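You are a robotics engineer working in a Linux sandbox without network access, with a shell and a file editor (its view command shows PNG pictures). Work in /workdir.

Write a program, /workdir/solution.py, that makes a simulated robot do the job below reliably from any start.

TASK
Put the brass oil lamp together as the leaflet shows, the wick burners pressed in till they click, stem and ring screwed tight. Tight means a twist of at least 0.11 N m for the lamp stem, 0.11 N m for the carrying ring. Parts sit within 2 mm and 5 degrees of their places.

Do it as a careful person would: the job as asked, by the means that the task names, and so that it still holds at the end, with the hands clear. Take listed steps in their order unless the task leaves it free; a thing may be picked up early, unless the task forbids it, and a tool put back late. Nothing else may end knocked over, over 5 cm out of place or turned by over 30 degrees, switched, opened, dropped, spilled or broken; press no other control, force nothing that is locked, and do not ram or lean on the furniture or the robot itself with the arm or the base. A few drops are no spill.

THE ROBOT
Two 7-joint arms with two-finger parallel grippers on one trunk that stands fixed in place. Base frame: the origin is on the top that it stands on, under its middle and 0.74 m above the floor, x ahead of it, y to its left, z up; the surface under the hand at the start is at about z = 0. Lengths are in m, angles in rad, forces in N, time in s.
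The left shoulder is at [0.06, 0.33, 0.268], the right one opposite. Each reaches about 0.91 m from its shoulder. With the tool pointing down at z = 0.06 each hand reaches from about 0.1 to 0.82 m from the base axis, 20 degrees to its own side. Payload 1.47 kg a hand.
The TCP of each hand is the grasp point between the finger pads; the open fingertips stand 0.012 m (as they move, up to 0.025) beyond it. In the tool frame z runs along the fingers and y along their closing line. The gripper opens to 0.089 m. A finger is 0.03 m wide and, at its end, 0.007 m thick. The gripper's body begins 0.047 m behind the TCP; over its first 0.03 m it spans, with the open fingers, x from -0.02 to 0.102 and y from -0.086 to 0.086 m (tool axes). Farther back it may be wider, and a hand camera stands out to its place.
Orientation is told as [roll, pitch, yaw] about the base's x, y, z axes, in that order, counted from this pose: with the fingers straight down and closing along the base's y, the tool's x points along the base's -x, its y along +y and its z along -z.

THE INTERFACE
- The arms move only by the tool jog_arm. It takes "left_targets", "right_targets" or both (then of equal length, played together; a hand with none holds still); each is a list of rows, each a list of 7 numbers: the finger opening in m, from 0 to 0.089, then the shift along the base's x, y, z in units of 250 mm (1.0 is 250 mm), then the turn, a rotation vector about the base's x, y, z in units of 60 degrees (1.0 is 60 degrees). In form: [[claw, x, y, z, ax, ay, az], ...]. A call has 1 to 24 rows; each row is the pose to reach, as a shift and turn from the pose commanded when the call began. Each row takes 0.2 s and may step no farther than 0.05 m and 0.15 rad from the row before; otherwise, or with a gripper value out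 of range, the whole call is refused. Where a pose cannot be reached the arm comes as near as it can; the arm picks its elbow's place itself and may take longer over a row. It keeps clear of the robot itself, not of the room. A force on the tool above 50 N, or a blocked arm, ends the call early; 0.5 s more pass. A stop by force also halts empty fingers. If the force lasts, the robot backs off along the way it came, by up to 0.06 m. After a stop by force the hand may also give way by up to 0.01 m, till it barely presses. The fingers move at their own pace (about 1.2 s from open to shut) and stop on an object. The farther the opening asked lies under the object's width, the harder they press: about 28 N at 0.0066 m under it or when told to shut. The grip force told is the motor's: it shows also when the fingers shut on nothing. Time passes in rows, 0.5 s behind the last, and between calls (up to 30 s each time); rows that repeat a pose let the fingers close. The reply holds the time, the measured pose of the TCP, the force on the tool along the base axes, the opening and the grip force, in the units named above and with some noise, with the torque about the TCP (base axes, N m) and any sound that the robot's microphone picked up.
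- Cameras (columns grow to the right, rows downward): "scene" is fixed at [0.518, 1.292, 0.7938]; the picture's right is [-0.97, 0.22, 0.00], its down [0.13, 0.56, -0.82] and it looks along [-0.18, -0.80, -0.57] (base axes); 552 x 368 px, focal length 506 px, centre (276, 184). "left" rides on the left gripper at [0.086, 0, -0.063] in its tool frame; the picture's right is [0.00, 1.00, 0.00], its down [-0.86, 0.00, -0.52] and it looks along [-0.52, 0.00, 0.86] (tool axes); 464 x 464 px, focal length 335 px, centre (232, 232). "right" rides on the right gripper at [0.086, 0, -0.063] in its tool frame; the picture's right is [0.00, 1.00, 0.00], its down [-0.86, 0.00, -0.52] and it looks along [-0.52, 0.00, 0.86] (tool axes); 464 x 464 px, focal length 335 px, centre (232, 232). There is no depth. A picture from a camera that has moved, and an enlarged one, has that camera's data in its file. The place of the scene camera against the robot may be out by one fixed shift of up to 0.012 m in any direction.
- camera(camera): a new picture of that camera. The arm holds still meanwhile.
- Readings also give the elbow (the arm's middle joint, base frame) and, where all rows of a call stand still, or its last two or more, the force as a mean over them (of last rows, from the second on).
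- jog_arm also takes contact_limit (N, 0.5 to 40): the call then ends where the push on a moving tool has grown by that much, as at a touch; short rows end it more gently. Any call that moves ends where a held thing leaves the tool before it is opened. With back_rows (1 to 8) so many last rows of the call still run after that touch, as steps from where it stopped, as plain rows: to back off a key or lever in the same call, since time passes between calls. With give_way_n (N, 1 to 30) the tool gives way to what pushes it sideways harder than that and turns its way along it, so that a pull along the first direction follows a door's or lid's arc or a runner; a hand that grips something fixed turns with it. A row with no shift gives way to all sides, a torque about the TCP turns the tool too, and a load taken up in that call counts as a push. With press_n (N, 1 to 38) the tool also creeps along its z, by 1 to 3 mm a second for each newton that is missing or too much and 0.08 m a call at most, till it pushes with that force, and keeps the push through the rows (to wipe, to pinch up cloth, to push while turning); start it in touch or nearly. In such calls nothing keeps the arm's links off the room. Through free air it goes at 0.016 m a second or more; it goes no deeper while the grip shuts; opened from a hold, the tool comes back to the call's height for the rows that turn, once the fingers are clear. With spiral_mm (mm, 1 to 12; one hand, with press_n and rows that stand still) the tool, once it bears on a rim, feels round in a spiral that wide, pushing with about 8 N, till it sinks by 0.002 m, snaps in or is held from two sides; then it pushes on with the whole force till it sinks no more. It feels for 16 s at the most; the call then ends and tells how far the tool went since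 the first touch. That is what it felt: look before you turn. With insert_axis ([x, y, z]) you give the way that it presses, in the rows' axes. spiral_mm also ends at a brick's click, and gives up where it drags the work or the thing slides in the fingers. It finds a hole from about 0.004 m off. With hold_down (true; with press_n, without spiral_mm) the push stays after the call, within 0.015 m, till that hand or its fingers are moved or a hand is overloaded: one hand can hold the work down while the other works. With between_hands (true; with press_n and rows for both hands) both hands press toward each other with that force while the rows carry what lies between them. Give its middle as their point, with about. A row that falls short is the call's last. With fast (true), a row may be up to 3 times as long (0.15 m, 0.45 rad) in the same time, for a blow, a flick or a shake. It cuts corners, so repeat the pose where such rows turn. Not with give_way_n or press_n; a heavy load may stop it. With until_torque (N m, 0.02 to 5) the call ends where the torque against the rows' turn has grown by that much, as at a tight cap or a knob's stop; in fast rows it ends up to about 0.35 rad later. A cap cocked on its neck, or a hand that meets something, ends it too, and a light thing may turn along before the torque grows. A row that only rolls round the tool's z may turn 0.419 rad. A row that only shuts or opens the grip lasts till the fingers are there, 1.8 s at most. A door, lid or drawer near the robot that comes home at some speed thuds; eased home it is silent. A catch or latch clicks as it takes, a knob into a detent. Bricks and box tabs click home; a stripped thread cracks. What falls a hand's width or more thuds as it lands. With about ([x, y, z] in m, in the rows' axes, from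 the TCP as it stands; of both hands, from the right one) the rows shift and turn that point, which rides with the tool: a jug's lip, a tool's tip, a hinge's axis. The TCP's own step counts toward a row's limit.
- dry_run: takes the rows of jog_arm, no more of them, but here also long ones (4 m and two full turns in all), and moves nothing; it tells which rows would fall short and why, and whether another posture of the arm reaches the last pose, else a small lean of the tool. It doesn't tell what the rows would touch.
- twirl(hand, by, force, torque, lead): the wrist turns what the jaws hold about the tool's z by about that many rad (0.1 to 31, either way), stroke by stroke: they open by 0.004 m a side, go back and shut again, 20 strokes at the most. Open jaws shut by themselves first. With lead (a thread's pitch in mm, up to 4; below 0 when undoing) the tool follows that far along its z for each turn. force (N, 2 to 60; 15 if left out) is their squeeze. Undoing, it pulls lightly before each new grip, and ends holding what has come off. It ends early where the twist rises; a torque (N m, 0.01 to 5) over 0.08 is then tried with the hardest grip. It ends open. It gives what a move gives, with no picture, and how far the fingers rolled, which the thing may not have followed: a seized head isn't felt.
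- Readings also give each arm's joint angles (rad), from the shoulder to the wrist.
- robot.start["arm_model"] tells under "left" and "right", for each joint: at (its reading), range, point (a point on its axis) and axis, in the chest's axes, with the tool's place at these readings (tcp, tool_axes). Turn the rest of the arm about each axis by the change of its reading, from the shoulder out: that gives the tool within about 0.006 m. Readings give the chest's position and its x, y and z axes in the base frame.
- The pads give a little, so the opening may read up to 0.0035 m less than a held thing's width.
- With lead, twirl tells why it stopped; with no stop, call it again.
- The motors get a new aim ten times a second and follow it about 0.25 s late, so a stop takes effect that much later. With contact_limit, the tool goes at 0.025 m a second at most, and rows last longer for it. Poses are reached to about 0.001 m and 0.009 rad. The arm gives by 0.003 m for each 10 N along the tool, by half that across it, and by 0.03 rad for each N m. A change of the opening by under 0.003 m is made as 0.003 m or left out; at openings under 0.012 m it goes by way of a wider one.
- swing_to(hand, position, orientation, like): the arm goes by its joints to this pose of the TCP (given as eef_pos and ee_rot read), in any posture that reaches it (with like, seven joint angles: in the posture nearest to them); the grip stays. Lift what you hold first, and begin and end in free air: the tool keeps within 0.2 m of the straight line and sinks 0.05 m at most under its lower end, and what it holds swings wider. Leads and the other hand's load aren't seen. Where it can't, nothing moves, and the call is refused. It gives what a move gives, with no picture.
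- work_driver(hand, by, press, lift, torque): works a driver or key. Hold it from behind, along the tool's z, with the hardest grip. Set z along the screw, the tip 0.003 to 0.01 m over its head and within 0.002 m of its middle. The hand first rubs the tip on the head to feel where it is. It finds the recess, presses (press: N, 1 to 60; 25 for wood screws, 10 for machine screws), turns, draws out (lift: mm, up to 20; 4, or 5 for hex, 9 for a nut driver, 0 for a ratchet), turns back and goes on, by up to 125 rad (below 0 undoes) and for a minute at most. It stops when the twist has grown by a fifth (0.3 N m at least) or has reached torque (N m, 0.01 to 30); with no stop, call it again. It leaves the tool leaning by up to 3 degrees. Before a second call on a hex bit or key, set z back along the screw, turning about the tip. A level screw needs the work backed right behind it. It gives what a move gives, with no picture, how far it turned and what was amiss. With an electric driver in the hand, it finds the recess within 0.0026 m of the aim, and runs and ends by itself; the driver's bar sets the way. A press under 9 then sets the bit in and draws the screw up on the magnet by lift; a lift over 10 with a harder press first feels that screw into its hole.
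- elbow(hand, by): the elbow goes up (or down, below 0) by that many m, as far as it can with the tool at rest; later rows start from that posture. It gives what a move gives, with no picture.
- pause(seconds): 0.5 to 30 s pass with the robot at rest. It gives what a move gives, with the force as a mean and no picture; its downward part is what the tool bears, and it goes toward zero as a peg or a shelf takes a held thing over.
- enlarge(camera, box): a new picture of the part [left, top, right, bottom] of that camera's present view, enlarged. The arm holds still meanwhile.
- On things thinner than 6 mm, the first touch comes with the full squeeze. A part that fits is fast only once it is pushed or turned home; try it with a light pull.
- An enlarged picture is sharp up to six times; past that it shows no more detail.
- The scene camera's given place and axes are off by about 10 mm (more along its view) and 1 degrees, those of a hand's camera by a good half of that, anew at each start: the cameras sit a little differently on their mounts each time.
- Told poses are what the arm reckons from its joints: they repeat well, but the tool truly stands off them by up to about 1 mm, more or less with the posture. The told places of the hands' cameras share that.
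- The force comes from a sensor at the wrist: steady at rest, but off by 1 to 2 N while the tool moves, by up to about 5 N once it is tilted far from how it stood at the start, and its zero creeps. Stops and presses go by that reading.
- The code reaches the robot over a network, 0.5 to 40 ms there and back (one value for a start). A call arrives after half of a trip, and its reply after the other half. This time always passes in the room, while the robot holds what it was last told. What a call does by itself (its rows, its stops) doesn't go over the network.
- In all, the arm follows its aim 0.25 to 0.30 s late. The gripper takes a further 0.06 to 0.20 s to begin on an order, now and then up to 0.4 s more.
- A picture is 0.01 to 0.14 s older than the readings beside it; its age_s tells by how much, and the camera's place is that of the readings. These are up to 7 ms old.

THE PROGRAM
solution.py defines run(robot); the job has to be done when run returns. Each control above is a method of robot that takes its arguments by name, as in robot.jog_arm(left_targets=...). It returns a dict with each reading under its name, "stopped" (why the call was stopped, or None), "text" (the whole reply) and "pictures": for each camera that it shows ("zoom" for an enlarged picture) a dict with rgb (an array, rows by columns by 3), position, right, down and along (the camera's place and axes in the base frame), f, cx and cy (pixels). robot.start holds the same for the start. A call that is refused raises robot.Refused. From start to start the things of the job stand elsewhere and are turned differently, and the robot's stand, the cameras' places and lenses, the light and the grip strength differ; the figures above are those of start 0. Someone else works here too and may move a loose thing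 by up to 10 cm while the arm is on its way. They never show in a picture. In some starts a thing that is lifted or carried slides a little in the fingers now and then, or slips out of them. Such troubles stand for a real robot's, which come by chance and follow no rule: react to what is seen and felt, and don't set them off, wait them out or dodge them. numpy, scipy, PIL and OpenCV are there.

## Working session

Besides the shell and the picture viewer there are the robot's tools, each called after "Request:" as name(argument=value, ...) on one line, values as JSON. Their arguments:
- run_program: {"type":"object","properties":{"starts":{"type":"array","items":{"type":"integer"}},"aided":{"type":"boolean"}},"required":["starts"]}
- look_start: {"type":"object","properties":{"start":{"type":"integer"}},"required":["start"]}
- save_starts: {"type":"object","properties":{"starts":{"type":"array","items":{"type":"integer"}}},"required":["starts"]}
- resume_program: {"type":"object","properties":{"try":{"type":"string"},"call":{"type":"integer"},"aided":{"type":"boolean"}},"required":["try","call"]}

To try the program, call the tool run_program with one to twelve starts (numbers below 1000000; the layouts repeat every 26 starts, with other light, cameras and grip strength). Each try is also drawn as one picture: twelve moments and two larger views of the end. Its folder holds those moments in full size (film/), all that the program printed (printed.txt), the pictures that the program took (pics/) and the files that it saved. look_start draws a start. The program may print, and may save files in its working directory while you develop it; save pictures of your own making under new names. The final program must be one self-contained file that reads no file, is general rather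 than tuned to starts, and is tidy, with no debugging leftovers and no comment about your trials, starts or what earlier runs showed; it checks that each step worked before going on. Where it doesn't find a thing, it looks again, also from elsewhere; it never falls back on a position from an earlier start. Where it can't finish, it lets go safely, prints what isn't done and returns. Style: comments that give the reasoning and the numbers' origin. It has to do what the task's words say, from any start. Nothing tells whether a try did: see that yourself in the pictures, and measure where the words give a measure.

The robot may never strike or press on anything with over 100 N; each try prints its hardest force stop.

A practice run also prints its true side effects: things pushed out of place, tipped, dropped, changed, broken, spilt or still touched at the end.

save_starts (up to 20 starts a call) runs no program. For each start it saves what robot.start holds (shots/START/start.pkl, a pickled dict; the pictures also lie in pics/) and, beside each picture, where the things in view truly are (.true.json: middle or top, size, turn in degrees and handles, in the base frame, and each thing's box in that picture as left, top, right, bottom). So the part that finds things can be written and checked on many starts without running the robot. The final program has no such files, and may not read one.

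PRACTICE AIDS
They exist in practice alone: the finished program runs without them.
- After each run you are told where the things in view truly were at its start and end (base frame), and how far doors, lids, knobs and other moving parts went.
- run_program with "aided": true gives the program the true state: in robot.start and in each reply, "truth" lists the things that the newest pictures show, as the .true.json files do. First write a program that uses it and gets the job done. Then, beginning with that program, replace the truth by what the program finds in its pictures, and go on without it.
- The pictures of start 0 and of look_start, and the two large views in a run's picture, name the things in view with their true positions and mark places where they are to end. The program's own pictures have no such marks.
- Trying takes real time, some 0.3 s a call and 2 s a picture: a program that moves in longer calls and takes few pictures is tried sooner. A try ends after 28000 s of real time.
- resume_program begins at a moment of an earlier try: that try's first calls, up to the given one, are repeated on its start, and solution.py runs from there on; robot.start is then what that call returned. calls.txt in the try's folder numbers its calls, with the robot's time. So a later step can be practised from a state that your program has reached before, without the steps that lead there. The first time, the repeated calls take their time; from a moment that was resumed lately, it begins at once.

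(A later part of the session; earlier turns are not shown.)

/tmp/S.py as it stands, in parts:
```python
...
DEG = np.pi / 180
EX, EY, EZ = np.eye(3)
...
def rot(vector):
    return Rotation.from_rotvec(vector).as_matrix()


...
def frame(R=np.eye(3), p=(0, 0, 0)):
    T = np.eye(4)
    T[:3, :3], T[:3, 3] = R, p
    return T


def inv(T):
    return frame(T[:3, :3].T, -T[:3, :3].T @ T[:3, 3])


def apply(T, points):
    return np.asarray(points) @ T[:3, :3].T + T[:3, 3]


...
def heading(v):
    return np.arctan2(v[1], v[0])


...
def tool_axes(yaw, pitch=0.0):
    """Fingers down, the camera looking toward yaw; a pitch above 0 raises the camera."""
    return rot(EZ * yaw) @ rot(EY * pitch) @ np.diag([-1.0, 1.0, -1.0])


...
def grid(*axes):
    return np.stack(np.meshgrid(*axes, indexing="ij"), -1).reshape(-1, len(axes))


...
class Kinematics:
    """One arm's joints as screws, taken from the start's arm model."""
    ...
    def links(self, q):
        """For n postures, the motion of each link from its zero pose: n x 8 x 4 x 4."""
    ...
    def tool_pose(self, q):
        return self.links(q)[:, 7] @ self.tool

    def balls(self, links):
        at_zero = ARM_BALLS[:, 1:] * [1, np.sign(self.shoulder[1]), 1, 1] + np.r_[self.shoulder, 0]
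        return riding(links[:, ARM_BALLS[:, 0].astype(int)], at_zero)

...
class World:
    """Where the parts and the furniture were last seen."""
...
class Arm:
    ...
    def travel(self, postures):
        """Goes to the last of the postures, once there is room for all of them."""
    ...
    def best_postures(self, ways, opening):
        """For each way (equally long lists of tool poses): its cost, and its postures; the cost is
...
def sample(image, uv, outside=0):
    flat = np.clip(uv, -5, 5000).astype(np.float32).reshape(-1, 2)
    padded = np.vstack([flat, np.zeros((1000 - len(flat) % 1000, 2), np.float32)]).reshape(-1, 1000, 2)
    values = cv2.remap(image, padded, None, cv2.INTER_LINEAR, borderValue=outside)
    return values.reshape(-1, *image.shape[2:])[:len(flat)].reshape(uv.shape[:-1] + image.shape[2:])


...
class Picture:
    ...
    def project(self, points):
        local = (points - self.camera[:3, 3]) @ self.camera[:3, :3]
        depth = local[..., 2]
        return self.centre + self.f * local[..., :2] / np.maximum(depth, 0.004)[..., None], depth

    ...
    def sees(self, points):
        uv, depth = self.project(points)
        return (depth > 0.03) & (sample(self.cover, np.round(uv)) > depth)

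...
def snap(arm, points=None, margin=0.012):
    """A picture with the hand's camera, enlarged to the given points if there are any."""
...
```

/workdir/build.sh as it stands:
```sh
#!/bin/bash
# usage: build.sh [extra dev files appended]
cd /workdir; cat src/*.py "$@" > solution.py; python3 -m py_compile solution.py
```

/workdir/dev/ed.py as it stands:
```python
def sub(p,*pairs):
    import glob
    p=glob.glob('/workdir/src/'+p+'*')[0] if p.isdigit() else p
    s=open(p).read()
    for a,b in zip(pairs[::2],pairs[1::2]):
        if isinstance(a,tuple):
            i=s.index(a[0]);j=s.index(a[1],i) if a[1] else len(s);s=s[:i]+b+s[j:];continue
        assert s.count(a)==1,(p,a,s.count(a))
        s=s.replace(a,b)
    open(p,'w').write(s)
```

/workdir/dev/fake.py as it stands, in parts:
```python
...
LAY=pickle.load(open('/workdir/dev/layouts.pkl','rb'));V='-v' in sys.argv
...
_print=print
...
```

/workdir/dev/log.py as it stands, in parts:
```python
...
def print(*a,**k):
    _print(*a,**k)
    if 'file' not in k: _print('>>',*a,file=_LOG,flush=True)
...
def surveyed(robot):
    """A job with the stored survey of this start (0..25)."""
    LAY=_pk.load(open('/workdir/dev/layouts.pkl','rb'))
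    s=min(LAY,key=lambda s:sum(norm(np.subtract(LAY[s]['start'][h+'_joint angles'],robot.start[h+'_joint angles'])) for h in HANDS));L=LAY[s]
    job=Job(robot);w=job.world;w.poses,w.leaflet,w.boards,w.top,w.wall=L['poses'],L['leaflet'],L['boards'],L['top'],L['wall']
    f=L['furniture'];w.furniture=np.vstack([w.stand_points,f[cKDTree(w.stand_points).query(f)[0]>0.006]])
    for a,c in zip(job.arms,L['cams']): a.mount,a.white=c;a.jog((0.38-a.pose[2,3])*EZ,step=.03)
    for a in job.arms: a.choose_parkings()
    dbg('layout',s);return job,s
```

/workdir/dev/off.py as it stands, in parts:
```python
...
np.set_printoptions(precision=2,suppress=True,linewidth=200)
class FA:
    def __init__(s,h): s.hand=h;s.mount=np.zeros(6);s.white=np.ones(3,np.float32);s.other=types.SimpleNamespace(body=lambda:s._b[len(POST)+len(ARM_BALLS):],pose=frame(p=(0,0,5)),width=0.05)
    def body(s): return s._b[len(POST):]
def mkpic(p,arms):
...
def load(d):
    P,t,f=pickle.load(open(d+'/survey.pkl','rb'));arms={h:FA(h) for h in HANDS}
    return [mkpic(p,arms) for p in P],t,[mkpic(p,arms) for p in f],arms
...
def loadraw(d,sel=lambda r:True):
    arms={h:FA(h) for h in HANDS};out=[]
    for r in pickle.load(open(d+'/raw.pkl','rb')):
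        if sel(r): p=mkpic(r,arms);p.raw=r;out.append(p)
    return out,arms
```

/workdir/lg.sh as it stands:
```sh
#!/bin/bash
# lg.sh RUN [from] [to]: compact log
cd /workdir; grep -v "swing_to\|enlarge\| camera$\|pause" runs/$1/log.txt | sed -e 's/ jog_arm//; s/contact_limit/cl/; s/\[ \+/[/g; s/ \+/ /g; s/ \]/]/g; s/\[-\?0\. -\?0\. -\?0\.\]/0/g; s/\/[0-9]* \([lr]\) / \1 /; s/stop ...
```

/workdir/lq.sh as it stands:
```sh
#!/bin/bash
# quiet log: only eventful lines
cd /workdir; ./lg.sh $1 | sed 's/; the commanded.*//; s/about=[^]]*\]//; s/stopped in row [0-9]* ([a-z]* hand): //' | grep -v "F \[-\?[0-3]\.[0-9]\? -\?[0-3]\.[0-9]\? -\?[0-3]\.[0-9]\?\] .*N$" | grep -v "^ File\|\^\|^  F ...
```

```bash
cd /workdir; ./lq.sh 033_start53 | grep -n "" | sed -n '/before press_in burner 1/,$p' | head -40; ./lq.sh 033_start53 | grep "burner" | head -20
```

```text
51:CHECKPOINT before press_in burner 1 346
52: :: recognise burner 1 q0.93 [202 135] [139.1 -205.7 7.] lean90.0 yaw-56.2 [0s]
53: :: plan burner 1 NONE [2s]
54: :: plan burner 1 c2.8 l w33 pitch 0>-0 roll 0 [0. 21.] [4s]
55: :: plan burner 1 c3.2 l w14 pitch 0>-90 roll 0 [12. 21.] [6s]
56:>> burner 1: the fingers closed to 23 mm on the wick burner
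57:CHECKPOINT freed 365
58: :: recognise burner 1 q0.92 [223 252] [43.1 -233.1 7.] lean90.0 yaw-34.9 [0s]
59: :: plan burner 1 NONE [1s]
60: :: plan burner 1 NONE [0s]
61: :: plan burner 1 NONE [0s]
62: :: plan burner 1 NONE [0s]
63: :: plan burner 1 NONE [0s]
64:>> burner 1: there is no way to take the wick burner
65:CHECKPOINT freed 377
66: :: recognise burner 1 q0.89 [229 247] [42.8 -233.1 7.] lean90.0 yaw156.2 [0s]
67: :: plan burner 1 NONE [0s]
68: :: plan burner 1 NONE [0s]
69: :: plan burner 1 NONE [0s]
70: :: plan burner 1 NONE [0s]
71: :: plan burner 1 NONE [0s]
72:>> burner 1: there is no way to take the wick burner
73:CHECKPOINT freed 381
74: :: recognise foot q1.00 [274 340] [169.6 163.4 0.] lean0.0 yaw-21.7 [0s]
75: :: recognise shield q0.96 [169 216] [295.4 478.7 29.1] lean75.8 yaw53.0 [0s]
76: :: recognise lid q1.00 [521 331] [293. 294.7 -0.] lean0.0 yaw56.6 [0s]
77: :: recognise ring q1.00 [334 303] [35.4 197.8 9.] lean95.2 yaw16.8 [0s]
78: :: recognise burner 2 q0.99 [195 320] [464.8 -72.3 7.] lean90.0 yaw-30.3 [0s]
79: :: recognise burner 3 q0.91 [215 233] [47.2 -141.4 7.] lean90.0 yaw52.9 [0s]
80: :: recognise burner 1 q0.91 [155 306] [43.1 -233. 7.] lean90.0 yaw-38.3 [0s]
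81: :: plan burner 1 NONE [0s]
82: :: plan burner 1 NONE [0s]
83: :: plan burner 1 NONE [0s]
84: :: plan burner 1 NONE [0s]
85: :: plan burner 1 NONE [0s]
86:>> burner 1: there is no way to take the wick burner
87:CHECKPOINT freed 421
88: :: recognise burner 1 q0.93 [183 289] [43.6 -232.6 7.] lean90.0 yaw10.8 [0s]
89: :: plan burner 1 NONE [1s]
90: :: plan burner 1 NONE [0s]
 :: recognise burner 3 q0.92 [185 242] [46.8 -141.7 7.] lean90.0 yaw24.8 [0s]
 :: plan burner 2 c4.6 r w14 pitch -24>-23 roll 8 [8. 24.] [2s]
 :: recognise burner 2 q0.92 [224 241] [49. 86.9 7.] lean90.0 yaw-61.6 [0s]
 :: plan burner 2 c3.1 r w14 pitch -23>-23 roll 0 [8. 23.] [3s]
CHECKPOINT before clear_of_lamp burner 3 92
CHECKPOINT before press_in burner 1 346
 :: recognise burner 1 q0.93 [202 135] [139.1 -205.7 7.] lean90.0 yaw-56.2 [0s]
 :: plan burner 1 NONE [2s]
 :: plan burner 1 c2.8 l w33 pitch 0>-0 roll 0 [0. 21.] [4s]
 :: plan burner 1 c3.2 l w14 pitch 0>-90 roll 0 [12. 21.] [6s]
>> burner 1: the fingers closed to 23 mm on the wick burner
 :: recognise burner 1 q0.92 [223 252] [43.1 -233.1 7.] lean90.0 yaw-34.9 [0s]
 :: plan burner 1 NONE [1s]
 :: plan burner 1 NONE [0s]
 :: plan burner 1 NONE [0s]
 :: plan burner 1 NONE [0s]
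 :: plan burner 1 NONE [0s]
>> burner 1: there is no way to take the wick burner
 :: recognise burner 1 q0.89 [229 247] [42.8 -233.1 7.] lean90.0 yaw156.2 [0s]
 :: plan burner 1 NONE [0s]
```

```bash
cd /workdir && cat dev/showfit.py dev/refit.py montage.py; ls runs/033_start53/pics | tail -3
```

```text
# showfit.py RUN F1 F2 ... : overlays of logged fits
exec(open('/workdir/dev/off.py').read())
from PIL import Image
d='/workdir/runs/'+sys.argv[1];F=pickle.load(open(d+'/fits.pkl','rb'));rows=[]
for k in sys.argv[2:]:
    f=F[int(k)];P,_=loadraw(d,lambda r:r['n'] in f['pics']);sh=[s for s in KIT.values() if s.name==f['name']][0]
    rows+=[overlay(p,sh.pieces,f['pose'],300,1.6) for p in P]
n=min(4,len(rows));rows+=[rows[0]*0]*(-len(rows)%n)
Image.fromarray(np.vstack([np.hstack(rows[i:i+n]) for i in range(0,len(rows),n)])).save('/tmp/m.png')
# refit.py RUN Fpart... : replays measure's fits (lamp fit is Fpart-1)
exec(open('/workdir/dev/off.py').read())
d='/workdir/runs/'+sys.argv[1];F=pickle.load(open(d+'/fits.pkl','rb'))
for k in sys.argv[2:] or range(1,len(F),2):
    k=int(k);P,_=loadraw(d,lambda r:r['n'] in F[k]['pics']);fs=[]
    for f in (F[k],F[k-1]):
        sh=[s for s in KIT.values() if s.name==f['name']][0];fs.append(first_good(sh,[f['guess']],P,f['stiffness'],f['others']))
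    fs[0].pivot=np.zeros(3)
    if sh is not FONT: fs[1].stiffness=freedom((20,20,2),(.2,.2,20))
    if sh is STEM: fs[1].pivot=EZ*min(.206,fs[0].pose[2,3])
    refine(fs,P,(4,3,2,2,1.4,1,.7,.5),anchor=P[0])
    print(k,F[k]['name'],*[f"q{f.quality:.2f} {np.round(list(f.qualities.values()),2)} {f.pose[:3,3]*1e3} {lean(f.pose)/DEG:.1f}" for f in fs],f'spread {fs[0].spread*1e3:.2f}')
import sys
from PIL import Image, ImageDraw
def montage(files,out,cols=3,scale=1.0):
    ims=[Image.open(f).convert('RGB') if isinstance(f,str) else Image.fromarray(f) for f in files]
    w=int(max(i.width for i in ims)*scale);h=int(max(i.height for i in ims)*scale)
    cols=min(cols,len(ims))
    M=Image.new('RGB',(w*cols,h*((len(ims)+cols-1)//cols)))
    for k,i in enumerate(ims):
        i=i.resize((int(i.width*scale),int(i.height*scale)),Image.LANCZOS)
        if isinstance(files[k],str): ImageDraw.Draw(i).text((2,2),files[k].split('/')[-1][:-4],fill=(0,255,0))
        M.paste(i,(w*(k%cols),h*(k//cols)))
    M.save(out)
if __name__=='__main__':
    montage(sys.argv[3:],'/tmp/m.png',int(sys.argv[1]),float(sys.argv[2]))
568_zoom.png
570_zoom.json
570_zoom.png
```

```bash
cd /workdir && cat > lr.sh <<'EOF'
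#!/bin/bash
# lr.sh RUN FROMCALL TOCALL: full log between call numbers
cd /workdir; awk -v a=$2 -v b=$3 '/^#/{n=substr($1,2)+0} n>=a&&n<=b' runs/$1/log.txt | sed -e 's/ jog_arm//; s/contact_limit/cl/; s/\[ \+/[/g; s/ \+/ /g; s/ \]/]/g; s/\[-\?0\. -\?0\. -\?0\.\]/0/g; s/\/[0-9]* \([lr]\) / \1 /; s/stopped in row \([0-9]*\) ([a-z]* hand): /STOP\1 /; s/:: first_good//; s/ M \[[^]]*\]//; s/seconds=0.5//' | grep -v "${4:-XXXX}" | cut -c1-170
EOF
chmod +x lr.sh; python3 - <<'EOF'
exec(open('/workdir/dev/ed.py').read())
sub('/workdir/dev/off.py','class FA:\n','class FA:\n    world=World([np.array([.06,.33,0]),np.array([.06,-.33,0])])\n')
EOF
cat > dev/pics.py <<'EOF'
# pics.py RUN FROM TO [size]: the program's pictures between call numbers -> /tmp/m.png
import pickle,sys,cv2,numpy as np
R=[r for r in pickle.load(open(f'/workdir/runs/{sys.argv[1]}/raw.pkl','rb')) if int(sys.argv[2])<=r['n']<=int(sys.argv[3])];s=int((sys.argv[4:]+[240])[0])
ims=[cv2.putText(cv2.resize(r['rgb'][...,::-1],(s,s),interpolation=cv2.INTER_AREA),f"{r['n']}{r['hand'][0]}",(2,14),0,.5,(0,255,0)) for r in R]
n=min(len(ims),1000//s);ims+=[ims[0]*0]*(-len(ims)%n);cv2.imwrite('/tmp/m.png',np.vstack([np.hstack(ims[i:i+n]) for i in range(0,len(ims),n)]))
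EOF
./lr.sh 033_start53 350 366; python3 dev/pics.py 033_start53 346 381
```

```text
#350 t619 r swing_to -> [354.3 11.1 221.4] F [0.8 -0.1 0.2] w65.3/0N dq0.05
#351 t622 r swing_to -> [199.9 -199.8 119.7] F [0.5 0.1 0.3] w65.3/0N dq0.07
#352 r enlarge
 :: recognise burner 1 q0.93 [202 135] [139.1 -205.7 7.] lean90.0 yaw-56.2 [0s]
 :: plan burner 1 NONE [2s]
 :: plan burner 1 c2.8 l w33 pitch 0>-0 roll 0 [0. 21.] [4s]
 :: plan burner 1 c3.2 l w14 pitch 0>-90 roll 0 [12. 21.] [6s]
#353 t635 l 2x w0.043 0 0 -> [316.1 374.9 407.8] F [0.3 0.5 -0.1] w43.2/0N
#354 t637 r swing_to -> [315.6 -375.3 408.5] F [0.4 0. 0.4] w65.3/0N dq0.08
#355 t640 l swing_to -> [147.3 -220. 98.1] F [0.4 0.6 -0.2] w43.2/0N dq0.04
#356 t641 l 1x w0.043 [0.3 0.1 -14.1] [-0.3 -0. 0.1] -> [148.4 -220. 84.] F [0.3 0.6 -0.1] w43.2/0N
#357 l enlarge
#358 t643 l 2x w0.043 [-0.1 1. -21.] [0.4 0.1 -0.2] cl=6 -> [148.1 -219.1 62.8] F [0.4 0.7 0.1] w43.2/0N
#360 t644 l pause  -> [147.9 -219. 63.] F [0.4 0.7 0.2] w43.2/0N
#361 t646 l 6x w0.043 [-0. -0. -29.] 0 cl=4 -> [147.3 -218.5 33.9] F [0.1 0.6 -0.1] w43.2/0N
#362 t647 l 4x w0.043 [-0. -0. -5.9] 0 cl=4 -> [147.8 -219. 28.3] F [0.3 0.6 0.2] w43.2/0N
#363 t648 l pause  -> [147.8 -218.9 28.2] F [0.4 0.5 0.1] w43.2/0N
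#364 t649 l 2x w0.023 0 0 -> [147.8 -218.9 28.2] F [0.5 0.6 0.1] w23.2/0N
>> burner 1: the fingers closed to 23 mm on the wick burner
#365 t652 l 7x w0.023 [0. 0. 80.] 0 -> [147.4 -219.3 108.6] F [0.3 0.5 0.3] w23.2/0N
CHECKPOINT freed 365
#366 t656 l swing_to -> [316.5 375.7 407.4] F [0.4 0.3 -0.1] w23.2/0N dq0.06
```

View /tmp/m.png

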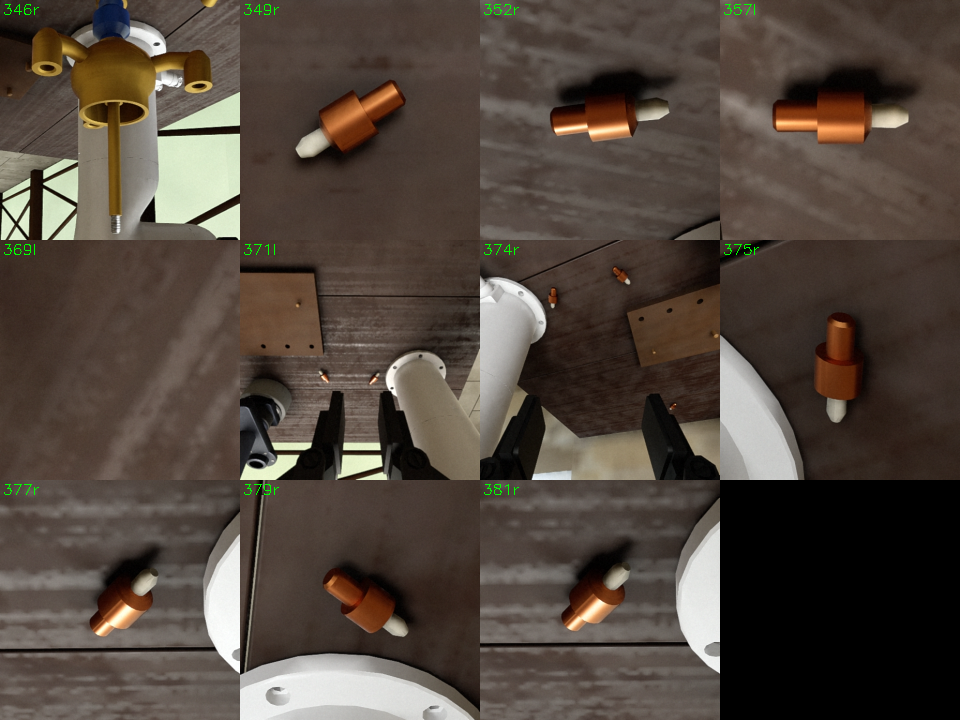

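```bash
cd /workdir && ./lq.sh 033_start56 | grep -n "ring\|>>" | head -40 | cut -c1-120; grep -n -B4 -A3 "was blocked" runs/033_start56/log.txt | cut -c1-220 | head -12
```

```text
46:>> burner 1: the right arm was stopped: stopped (right hand): the arm was blocked
131:>> burner 3: the right arm was stopped: stopped (right hand): the held thing left the tool
225:CHECKPOINT before screw_on_ring ring 602
226: :: recognise ring q0.99 [309 334] [124.1 116.4 11.9] lean90.3 yaw139.3 [0s]
227: :: plan ring NONE [2s]
228: :: plan ring NONE [1s]
229: :: plan ring NONE [0s]
230: :: plan ring NONE [0s]
231: :: plan ring NONE [0s]
232:>> ring: there is no way to take the carrying ring
234: :: recognise ring q0.92 [303 175] [123.3 116.4 12.3] lean90.0 yaw139.5 [0s]
235: :: plan ring NONE [1s]
236: :: plan ring NONE [1s]
237: :: plan ring NONE [0s]
238: :: plan ring NONE [0s]
239: :: plan ring NONE [0s]
240:>> ring: there is no way to take the carrying ring
242: :: recognise ring q0.93 [313 173] [123.1 116.7 12.9] lean90.0 yaw139.1 [0s]
243: :: plan ring NONE [1s]
244: :: plan ring c6.8 r w16 pitch 0>-5 roll 30 [8. 24.] [1s]
245: :: plan ring c3.2 r w16 pitch -35>60 roll 0 [10. 22.] [4s]
246: :: plan ring c6.8 r w16 pitch -0>5 roll -30 [-8. 24.] [0s]
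247: :: plan ring c5.9 r w16 pitch 0>-5 roll 30 [8. 24.] [0s]
248: :: plan ring c2.5 l w16 pitch 43>-52 roll -0 [-12. 20.] [1s]
249: :: plan ring c5.9 r w16 pitch 0>-5 roll 30 [8. 24.] [0s]
250: :: plan ring c5.9 r w16 pitch 0>-5 roll 30 [8. 24.] [0s]
251: :: plan ring c4.1 l w16 pitch 28>-67 roll -0 [-9. 23.] [2s]
252: :: plan ring c5.9 r w16 pitch 0>-5 roll 30 [8. 24.] [0s]
253: :: plan ring c9.0 r w16 pitch 0>-5 roll 30 [8. 24.] [1s]
260:>> ring: the fingers closed to 11 mm on the carrying ring
264: :: recognise ring q0.79 [324 159] [131.4 118.7 9.] lean95.1 yaw156.9 [1s]
265: :: plan ring NONE [1s]
266: :: plan ring NONE [1s]
267: :: plan ring NONE [0s]
268: :: plan ring NONE [0s]
269: :: plan ring NONE [0s]
270:>> ring: there is no way to take the carrying ring
272: :: recognise ring q0.97 [310 305] [131.8 118.7 9.] lean95.1 yaw156.9 [0s]
273: :: plan ring NONE [1s]
274: :: plan ring NONE [1s]
338-#301 t483/667 l swing_to -> [222.5  83.6 317. ] F [-0.4  0.  -1.1] M [ 0.09 -0.09 -0.04] w13.9/25N dq0.05
339-#302 t484/669 l swing_to -> [231.4 233.2 219.9] F [-1.8  0.1 -1.2] M [ 0.18  0.01 -0.28] w13.9/25N dq0.01
340-#303 t486/671 l jog_arm 1x w0.004 [ -0.9  -0.9 -17.9] [ 0. -0. -0.] contact_limit=6 -> [230.4 231.7 202.2] F [-2.   0.5 -1.2] M [ 0.15  0.   -0.31] w13.9/25N
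341-#304 l enlarge
342:#305 t489/676 r swing_to -> [ 368.1 -131.4  518.9] F [ 0.1 -0.2 -0.4] M [ 0.05  0.03 -0.01] w65.3/0N dq0.02 the right forearm leant on something, up to 19 N stops so far: 1 stopped (right hand): the arm was blocked
343:>> burner 1: the right arm was stopped: stopped (right hand): the arm was blocked; the commanded pose is now the measured one
344-#306 t490/677 l jog_arm 2x w0.004 [ 0.  0. 20.] [0. 0. 0.] -> [229.9 231.3 222.3] F [-2.   0.4 -1.6] M [ 0.21  0.   -0.31] w13.9/25N stops so far: 1
345-CHECKPOINT freed 306
346-#307 t492/682 l swing_to -> [231.  232.3 220.1] F [-2.1  0.5 -1.3] M [ 0.18 -0.01 -0.33] w13.9/24N dq0.02 stops so far: 1
```

```bash
cd /workdir && grep -l "leant" runs/033*/log.txt; grep -h "leant" runs/033*/log.txt | cut -c1-60; cat > /tmp/t.py <<'EOF'
exec(open('/workdir/dev/fake.py').read().split("if __name__")[0])
m,c,SW=pickle.load(open('/workdir/runs/033_start56/swings.pkl','rb'))
s=[x for x in SW if x['n']==305][0];_print(s)
k=Kinematics(m['right'],np.array(c));q=np.linspace(s['q0'],s['q1'],8);_print(k.tool_pose(q)[:,:3,3]);B=k.balls(k.links(q));W=LAY[4]['wall'];_print(W,(W[1]-B@np.r_[W[0],1]).min(1),B[-1,10:]);_print((B[...,2]+B[...,3]).max(1))
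EOF
python3 -W ignore /tmp/t.py; python3 dev/pics.py 033_start56 602 640;cp /tmp/m.png /tmp/m1.png; ls runs/033_start56/film
```

```text
runs/033_start56/log.txt
#305 t489/676 r swing_to -> [ 368.1 -131.4  518.9] F [ 0.1 -
{'n': 305, 'control': 'swing_to', 'hand': 'right', 'q0': array([ 0.63, -0.68, -0.06,  2.11, -0.04,  1.72,  0.05]), 'like': array([ 0.57, -0.41, -0.13,  1.67,  0.23,  1.61,  0.32]), 'q1': array([ 0.57, -0.42, -0.12,  1.68,  0.21,  1.64,  0.31]), 'oq': array([ 0.8 ,  0.33,  0.36,  2.3 , -0.5 ,  2.1 , -0.14]), 'w': 0.0653, 'dt': 2.8999999999999773, 'stopped': 'stopped (right hand): the arm was blocked; the commanded pose is now the measured one'}
[[ 0.28 -0.2   0.41]
 [ 0.3  -0.19  0.42]
 [ 0.31 -0.18  0.44]
 [ 0.32 -0.17  0.45]
 [ 0.33 -0.16  0.47]
 [ 0.34 -0.15  0.49]
 [ 0.36 -0.14  0.5 ]
 [ 0.37 -0.13  0.52]]
(array([ 0.71, -0.7 ,  0.  ]), np.float64(0.4989215605031881)) [0.08 0.07 0.06 0.06 0.05 0.04 0.04 0.03] [[ 0.03 -0.43  0.55  0.05]
 [ 0.06 -0.42  0.6   0.05]
 [ 0.09 -0.41  0.65  0.05]
 [ 0.09 -0.35  0.67  0.05]
 [ 0.14 -0.31  0.68  0.05]
 [ 0.18 -0.32  0.69  0.05]
 [ 0.22 -0.31  0.7   0.05]
 [ 0.26 -0.3   0.71  0.05]
 [ 0.3  -0.29  0.72  0.05]
 [ 0.28 -0.25  0.73  0.05]
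 [ 0.31 -0.23  0.73  0.05]
 [ 0.35 -0.21  0.73  0.05]
 [ 0.35 -0.19  0.68  0.05]]
[0.71 0.72 0.73 0.74 0.75 0.77 0.78 0.79]
00_0s.png
01_38s.png
02_101s.png
03_152s.png
04_210s.png
05_292s.png
06_367s.png
07_515s.png
08_708s.png
09_872s.png
10_1020s.png
11_1134s.png
```

View /tmp/m1.png

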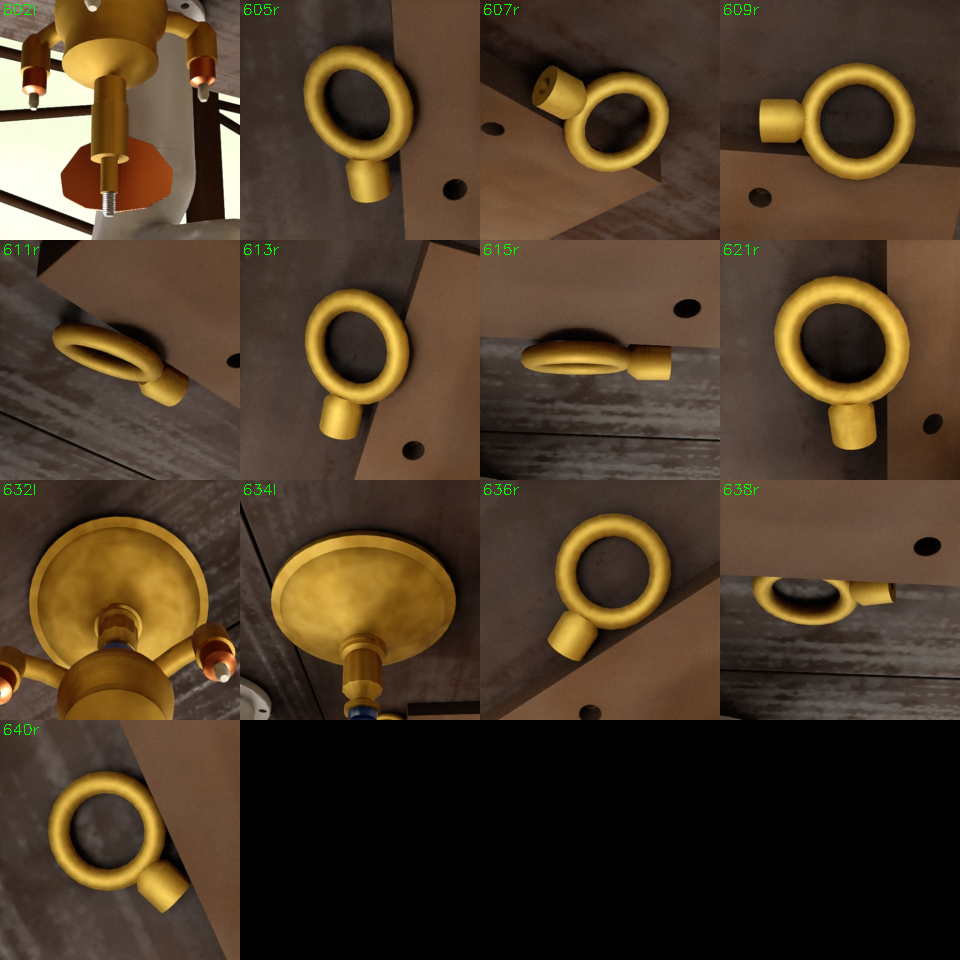

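View /workdir/runs/033_start56/film.png

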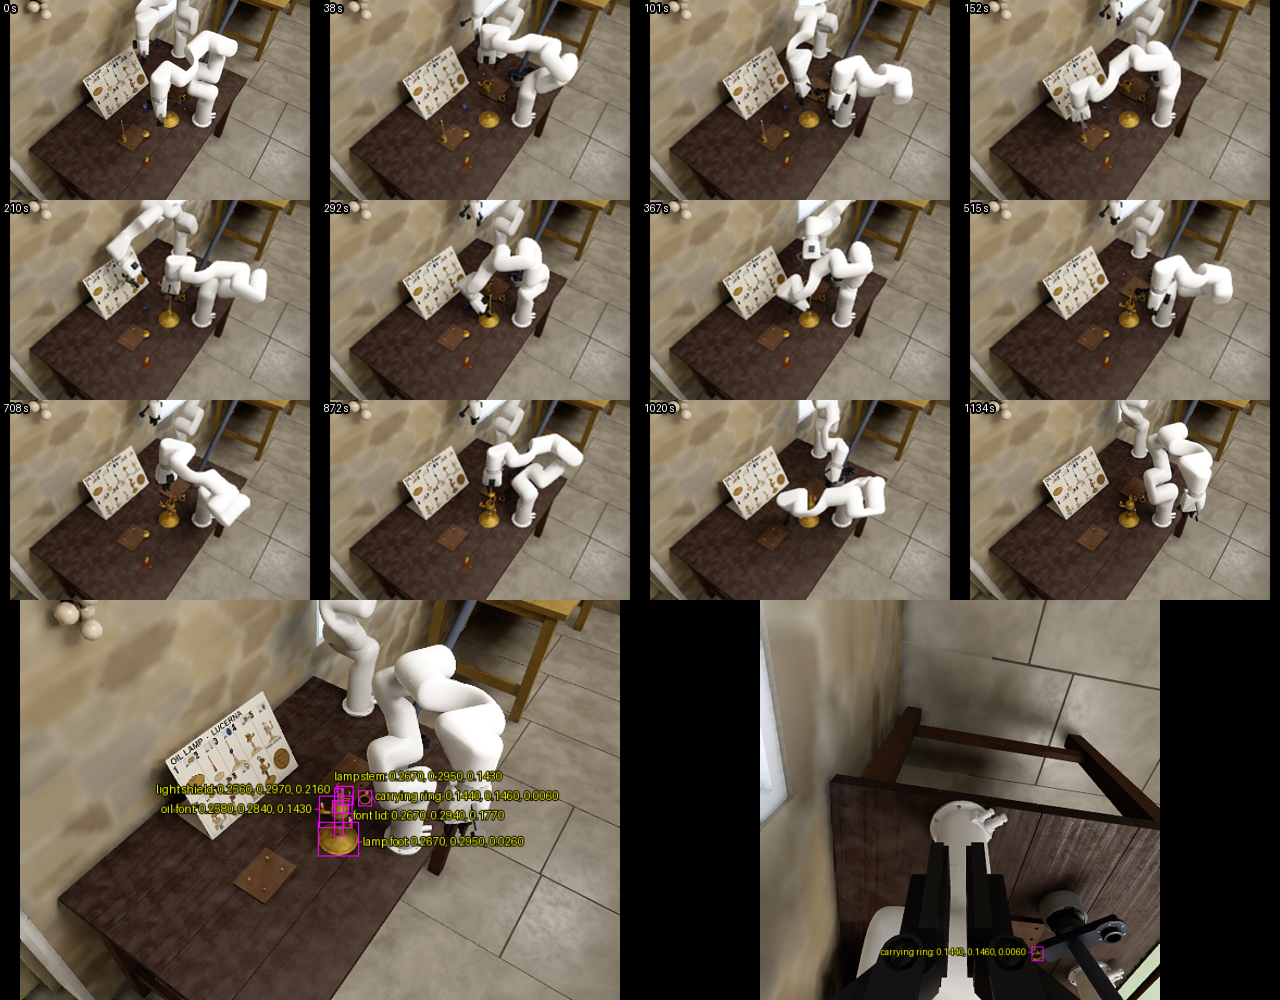

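```bash
cd /workdir && cat > dev/e5.py <<'EOF'
@guarded
def run(robot):
    job,s=surveyed(robot);w=job.world;n=w.wall[0];B=w.boards[0][1];yaw0=heading(n)
    a=job.arms[0]
    for along in (-.1,.25,.6):
      for dy in (-50,0,50):
        ways=[]
        for back in (0,-.1,-.2):
          for z in (.42,.5):
            for flip in (0,np.pi):
              for p in (80,90,100):
                R=tool_axes(yaw0+dy*DEG+np.pi,p*DEG)@rot(EZ*flip)
                v=R@np.array([-.52,0,.86])
                if v[2]>0.1: ways.append([frame(R,apply(B,np.array([back,along,z])))])
        c,q=a.best_postures(ways,a.width)
        if np.isfinite(c).any():
            with suppress(NoWay):
                a.travel(q[c.argmin()]);snap(a)
EOF
./build.sh dev/log.py dev/e5.py
```

```text
(no output)
```

Request:
run_program(starts=[4,9], aided=true)

```text
start 4: the program ran to its end; ended at 52 s after 33 calls; force stops 0; side effects: none; picture: runs/034_start4/film.png
truly, at the start (base frame, m): lamp foot middle [0.267, 0.295, 0.026], turned 178.0 degrees; glazed bead middle [0.408, 0.179, 0.016], turned 69.0 degrees; oil font middle [0.233, 0.05, 0.041], turned -178.0 degrees; font lid middle [0.432, 0.387, 0.025], turned 135.0 degrees; light shield middle [0.456, 0.58, 0.02], turned -26.0 degrees; lamp stem middle [0.562, 0.407, 0.113], turned -135.0 degrees; wick burner middle [0.214, -0.107, 0.007], turned 152.0 degrees; wick burner middle [0.101, -0.141, 0.007], turned -86.0 degrees; wick burner middle [0.158, 0.223, 0.007], turned -42.0 degrees; carrying ring middle [0.143, 0.139, 0.013], turned 139.0 degrees; leaflet middle [0.566, 0.023, 0.133], turned -139.0 degrees
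truly, at the end (base frame, m): lamp foot middle [0.267, 0.295, 0.026], turned 178.0 degrees; glazed bead middle [0.408, 0.179, 0.016], turned 69.0 degrees; oil font middle [0.233, 0.05, 0.041], turned -178.0 degrees; font lid middle [0.432, 0.387, 0.025], turned 135.0 degrees; light shield middle [0.456, 0.58, 0.02], turned -26.0 degrees; lamp stem middle [0.562, 0.407, 0.113], turned -135.0 degrees; wick burner middle [0.214, -0.107, 0.007], turned 152.0 degrees; wick burner middle [0.101, -0.141, 0.007], turned -86.0 degrees; wick burner middle [0.158, 0.223, 0.007], turned -42.0 degrees; carrying ring middle [0.143, 0.139, 0.013], turned 139.0 degrees; leaflet middle [0.566, 0.023, 0.133], turned -139.0 degrees
solution.py:734: UserWarning: Gimbal lock detected. Setting third angle to zero since it is not possible to uniquely determine all angles.
  self.swing(q)

start 9: the program ran to its end; ended at 62 s after 35 calls; force stops 0; side effects: none; picture: runs/034_start9/film.png
truly, at the start (base frame, m): lamp foot middle [0.239, 0.251, 0.026], turned 17.0 degrees; glazed bead middle [0.464, 0.408, 0.016], turned -152.0 degrees; oil font middle [0.409, -0.078, 0.025], turned 8.0 degrees; font lid middle [0.223, 0.53, 0.021], turned -126.0 degrees; light shield middle [0.233, 0.571, 0.025], turned -180.0 degrees; lamp stem middle [0.31, 0.485, 0.113], turned -90.0 degrees; wick burner middle [0.186, 0.122, 0.007], turned 132.0 degrees; carrying ring middle [0.31, 0.09, 0.006], turned -174.0 degrees; leaflet middle [0.597, 0.158, 0.133], turned -92.0 degrees
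truly, at the end (base frame, m): lamp foot middle [0.239, 0.251, 0.026], turned 17.0 degrees; glazed bead middle [0.464, 0.408, 0.016], turned -152.0 degrees; oil font middle [0.409, -0.078, 0.025], turned 8.0 degrees; font lid middle [0.223, 0.53, 0.021], turned -126.0 degrees; light shield middle [0.233, 0.571, 0.025], turned -180.0 degrees; lamp stem middle [0.31, 0.485, 0.113], turned -90.0 degrees; wick burner middle [0.109, -0.034, 0.007], turned -62.0 degrees; wick burner middle [0.346, -0.212, 0.007], turned 148.0 degrees; carrying ring middle [0.31, 0.09, 0.006], turned -174.0 degrees
solution.py:734: UserWarning: Gimbal lock detected. Setting third angle to zero since it is not possible to uniquely determine all angles.
  self.swing(q)
```

```bash
cd /workdir && cat > /tmp/t.py <<'EOF'
exec(open('/workdir/dev/off.py').read())
LAY=pickle.load(open('/workdir/dev/layouts.pkl','rb'));ims=[]
for s in (4,9):
    P,_=loadraw(f'/workdir/runs/034_start{s}');B=LAY[s]['boards'][0][1]
    for p in P:
        im=p.raw['rgb'].copy()
        for y in np.arange(-.6,1.1,.2):
            for z in np.arange(0,1.01,.2):
                uv,d=p.project(apply(B,np.array([.4,y,z])))
                if d>.05 and abs(uv).max()<900: cv2.circle(im,tuple(map(int,uv)),3,(255,0,0) if abs(y)<.01 or abs(z-.6)<.01 else (0,255,0),-1)
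        ims.append(cv2.putText(cv2.resize(im,(240,240),interpolation=cv2.INTER_AREA),f"{s}:{p.raw['n']}",(2,14),0,.5,(0,255,255)))
n=5;ims+=[ims[0]*0]*(-len(ims)%n);cv2.imwrite('/tmp/m.png',np.vstack([np.hstack(ims[i:i+n]) for i in range(0,len(ims),n)])[...,::-1])
EOF
python3 -W ignore /tmp/t.py
```

```text
(no output)
```

View /tmp/m.png

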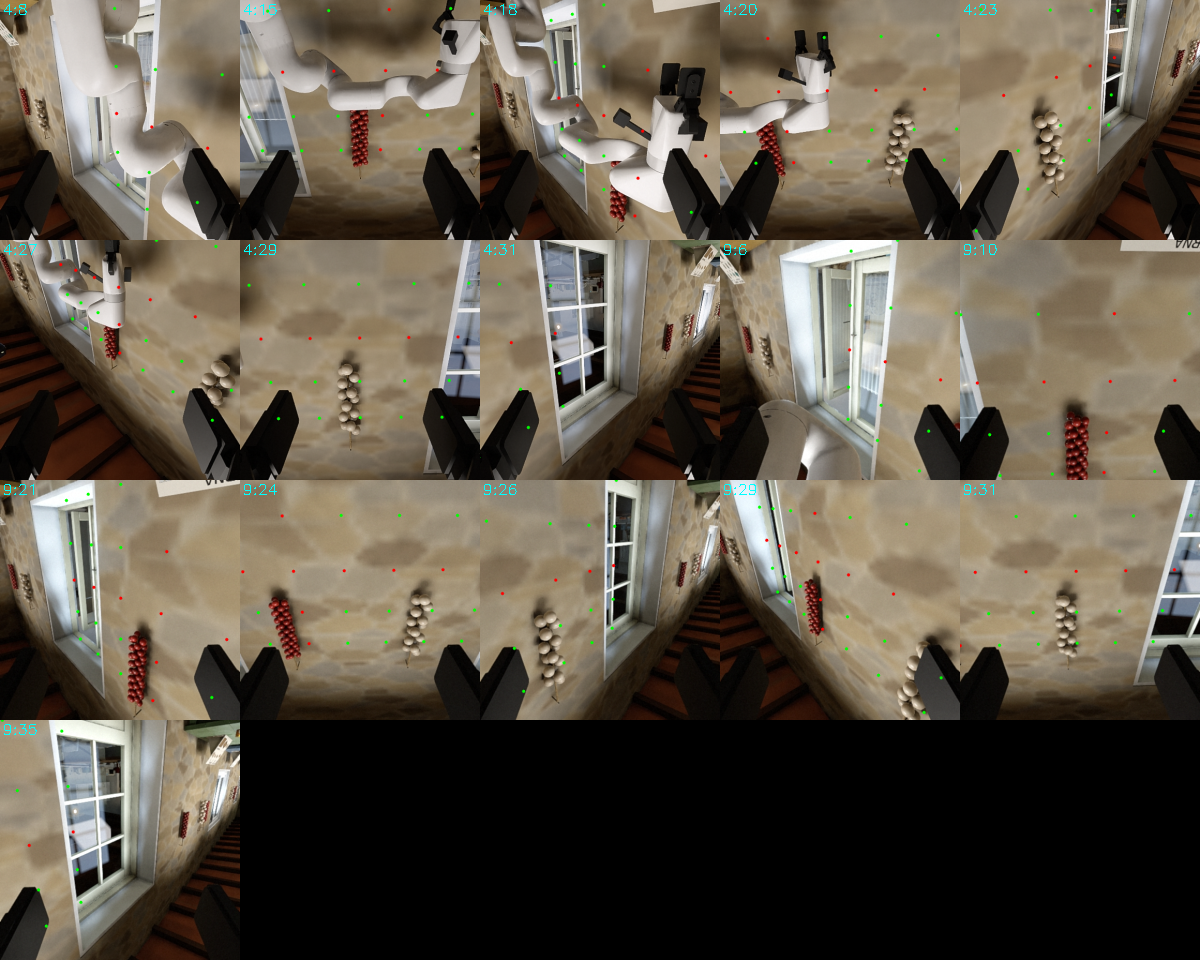

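```bash
cd /workdir && cat > /tmp/t.py <<'EOF'
exec(open('/workdir/dev/off.py').read())
LAY=pickle.load(open('/workdir/dev/layouts.pkl','rb'));ims=[]
for s,ns in ((9,(10,21,24,29,31,26)),(4,(23,29,31,27))):
    P,_=loadraw(f'/workdir/runs/034_start{s}',lambda r:r['n'] in ns);B=LAY[s]['boards'][0][1];o=[]
    for x in np.arange(.38,.52,.01):
        G=apply(B,grid([x],np.arange(0,.8,.004),np.arange(.35,.62,.004))).reshape(200,-1,3);V=[]
        for p in P:
            g=sample(p.rgb[...,1].copy(),p.project(G)[0]);m=cv2.erode(p.sees(G).astype('u1'),np.ones((15,15)))>0;V.append((g-cv2.GaussianBlur(g,(0,0),3),m))
        o.append(np.mean([np.corrcoef(a[m&n],b[m&n])[0,1] for (a,m),(b,n) in itertools.combinations(V,2) if (m&n).sum()>1500]))
    print(s,np.array(o))
print(apply(inv(LAY[4]['boards'][0][1]),np.array([[.3,-.29,.72],[.26,-.3,.71],[.06,-.33,0]])))
print([round(apply(inv(LAY[s]['boards'][0][1]),np.array([.06,-.33,0]))[0],2) for s in LAY])
EOF
python3 -W ignore /tmp/t.py | sed 's/np.float64//g'; ./lq.sh 033_start61 | sed -n '/before press_in burner 1/,/was not found/p' | cut -c1-150 | head -70
```

```text
9 [0.14 0.18 0.22 0.28 0.36 0.49 0.63 0.76 0.76 0.62 0.42 0.29 0.21 0.18 0.15]
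4 [0.15 0.22 0.25 0.35 0.48 0.64 0.8  0.9  0.9  0.8  0.67 0.52 0.38 0.25 0.16]
[[ 0.33 -0.15  0.72]
 [ 0.31 -0.18  0.71]
 [ 0.19 -0.35  0.  ]]
[(0.19), (0.19), (0.19), (-0.23), (-0.23), (-0.23), (-0.18), (0.19), (0.19), (-0.13), (-0.23), (-0.23), (0.19), (0.19), (0.19), (-0.23), (-0.23), (-0.23), (0.19), (-0.23), (-0.18), (0.19), (-0.23), (0.19), (0.19), (0.19)]
CHECKPOINT before press_in burner 1 262
 :: recognise burner 1 q0.92 [182 171] [116.1 -48.3 7.] lean90.0 yaw119.3 [0s]
 :: plan burner 1 NONE [0s]
 :: plan burner 1 c1.9 l w14 pitch -8>-8 roll 0 [2. 23.] [3s]
 :: plan burner 1 c3.3 r w14 pitch 0>-90 roll 0 [12. 21.] [7s]
#282 t462 l 6x w0.004 [-0. -0. -6.8] 0 cl=2.5 -> [499.4 -198.6 32.3] F [0.6 0.5 0.9] M [-0.05 0.08 -0.02] w13.3/24N CONTACT
 :: recognise burner 1 q0.94 [170 226] [489.2 -186.9 7.] lean90.0 yaw-62.3 [0s]
 :: plan burner 1 c3.3 r w14 pitch -0>-90 roll -0 [12. 21.] [7s]
 :: measure [265.8 203.7 172.] lean2.4 yaw126.2 lamp [238.4 249.2 118.] lean0.1 yaw149.6 [2s]
 :: measure [264.1 201.3 146.2] lean0.6 yaw118.9 lamp [237. 249.4 118.] lean0.3 yaw149.3 [1s]
 :: inspect 1.1 mm high [1s]
#330 t542 l 9x w0.009 [-0. -0. -7.] 0 cl=2 -> [264.4 201.2 193.2] F [0.8 0.3 0.4] M [0. 0.14 0.] w9.9/0N CONTACT
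#332 t544 l 3x w0.009 [-0. -0. -1.5] 0 -> [264.7 201.4 192.2] F [1. 0.1 4.1] M [-0.05 0.14 0.] w10.5/0N
#333 t546 l 3x w0.009 [-0. -0. -1.5] 0 -> [264.8 201.4 192.1] F [1. 0.1 6.1] M [-0.01 0.12 0.] w10.5/0N
#334 t547 l 3x w0.009 [-0. -0. -1.5] 0 -> [265.4 201.1 191.9] F [0.5 1.3 7.9] M [0. 0.14 0.] w10.5/0N
#335 t548 l 3x w0.009 [-0. -0. -1.5] 0 -> [265.5 200.8 191.7] F [-0.5 2.4 11.7] M [0.04 0.16 0.] w10.9/1N
#336 t550 l 3x w0.009 [-0. -0. -1.5] 0 -> [266.3 200.7 191.6] F [1.6 1.4 11.] M [0.11 0.16 0.01] w13.9/0N
>> burner 1: the wick burner has not clicked home
CHECKPOINT freed 340
 :: recognise burner 1 q0.35 [38 154] [250.4 202.9 151.3] lean42.5 yaw-5.7 [2s]
 :: recognise burner 1 q0.38 [34 71 123] [258.1 200.4 145.3] lean13.8 yaw23.7 [3s]
 :: recognise burner 1 q0.70 [73 7] [261. 582.5 30.1] lean97.9 yaw-14.4 [3s]
 :: recognise burner 1 q0.52 [61 65 105] [261.5 574.7 7.] lean90.0 yaw-49.4 [4s]
>> burner 1: the wick burner was not found
```

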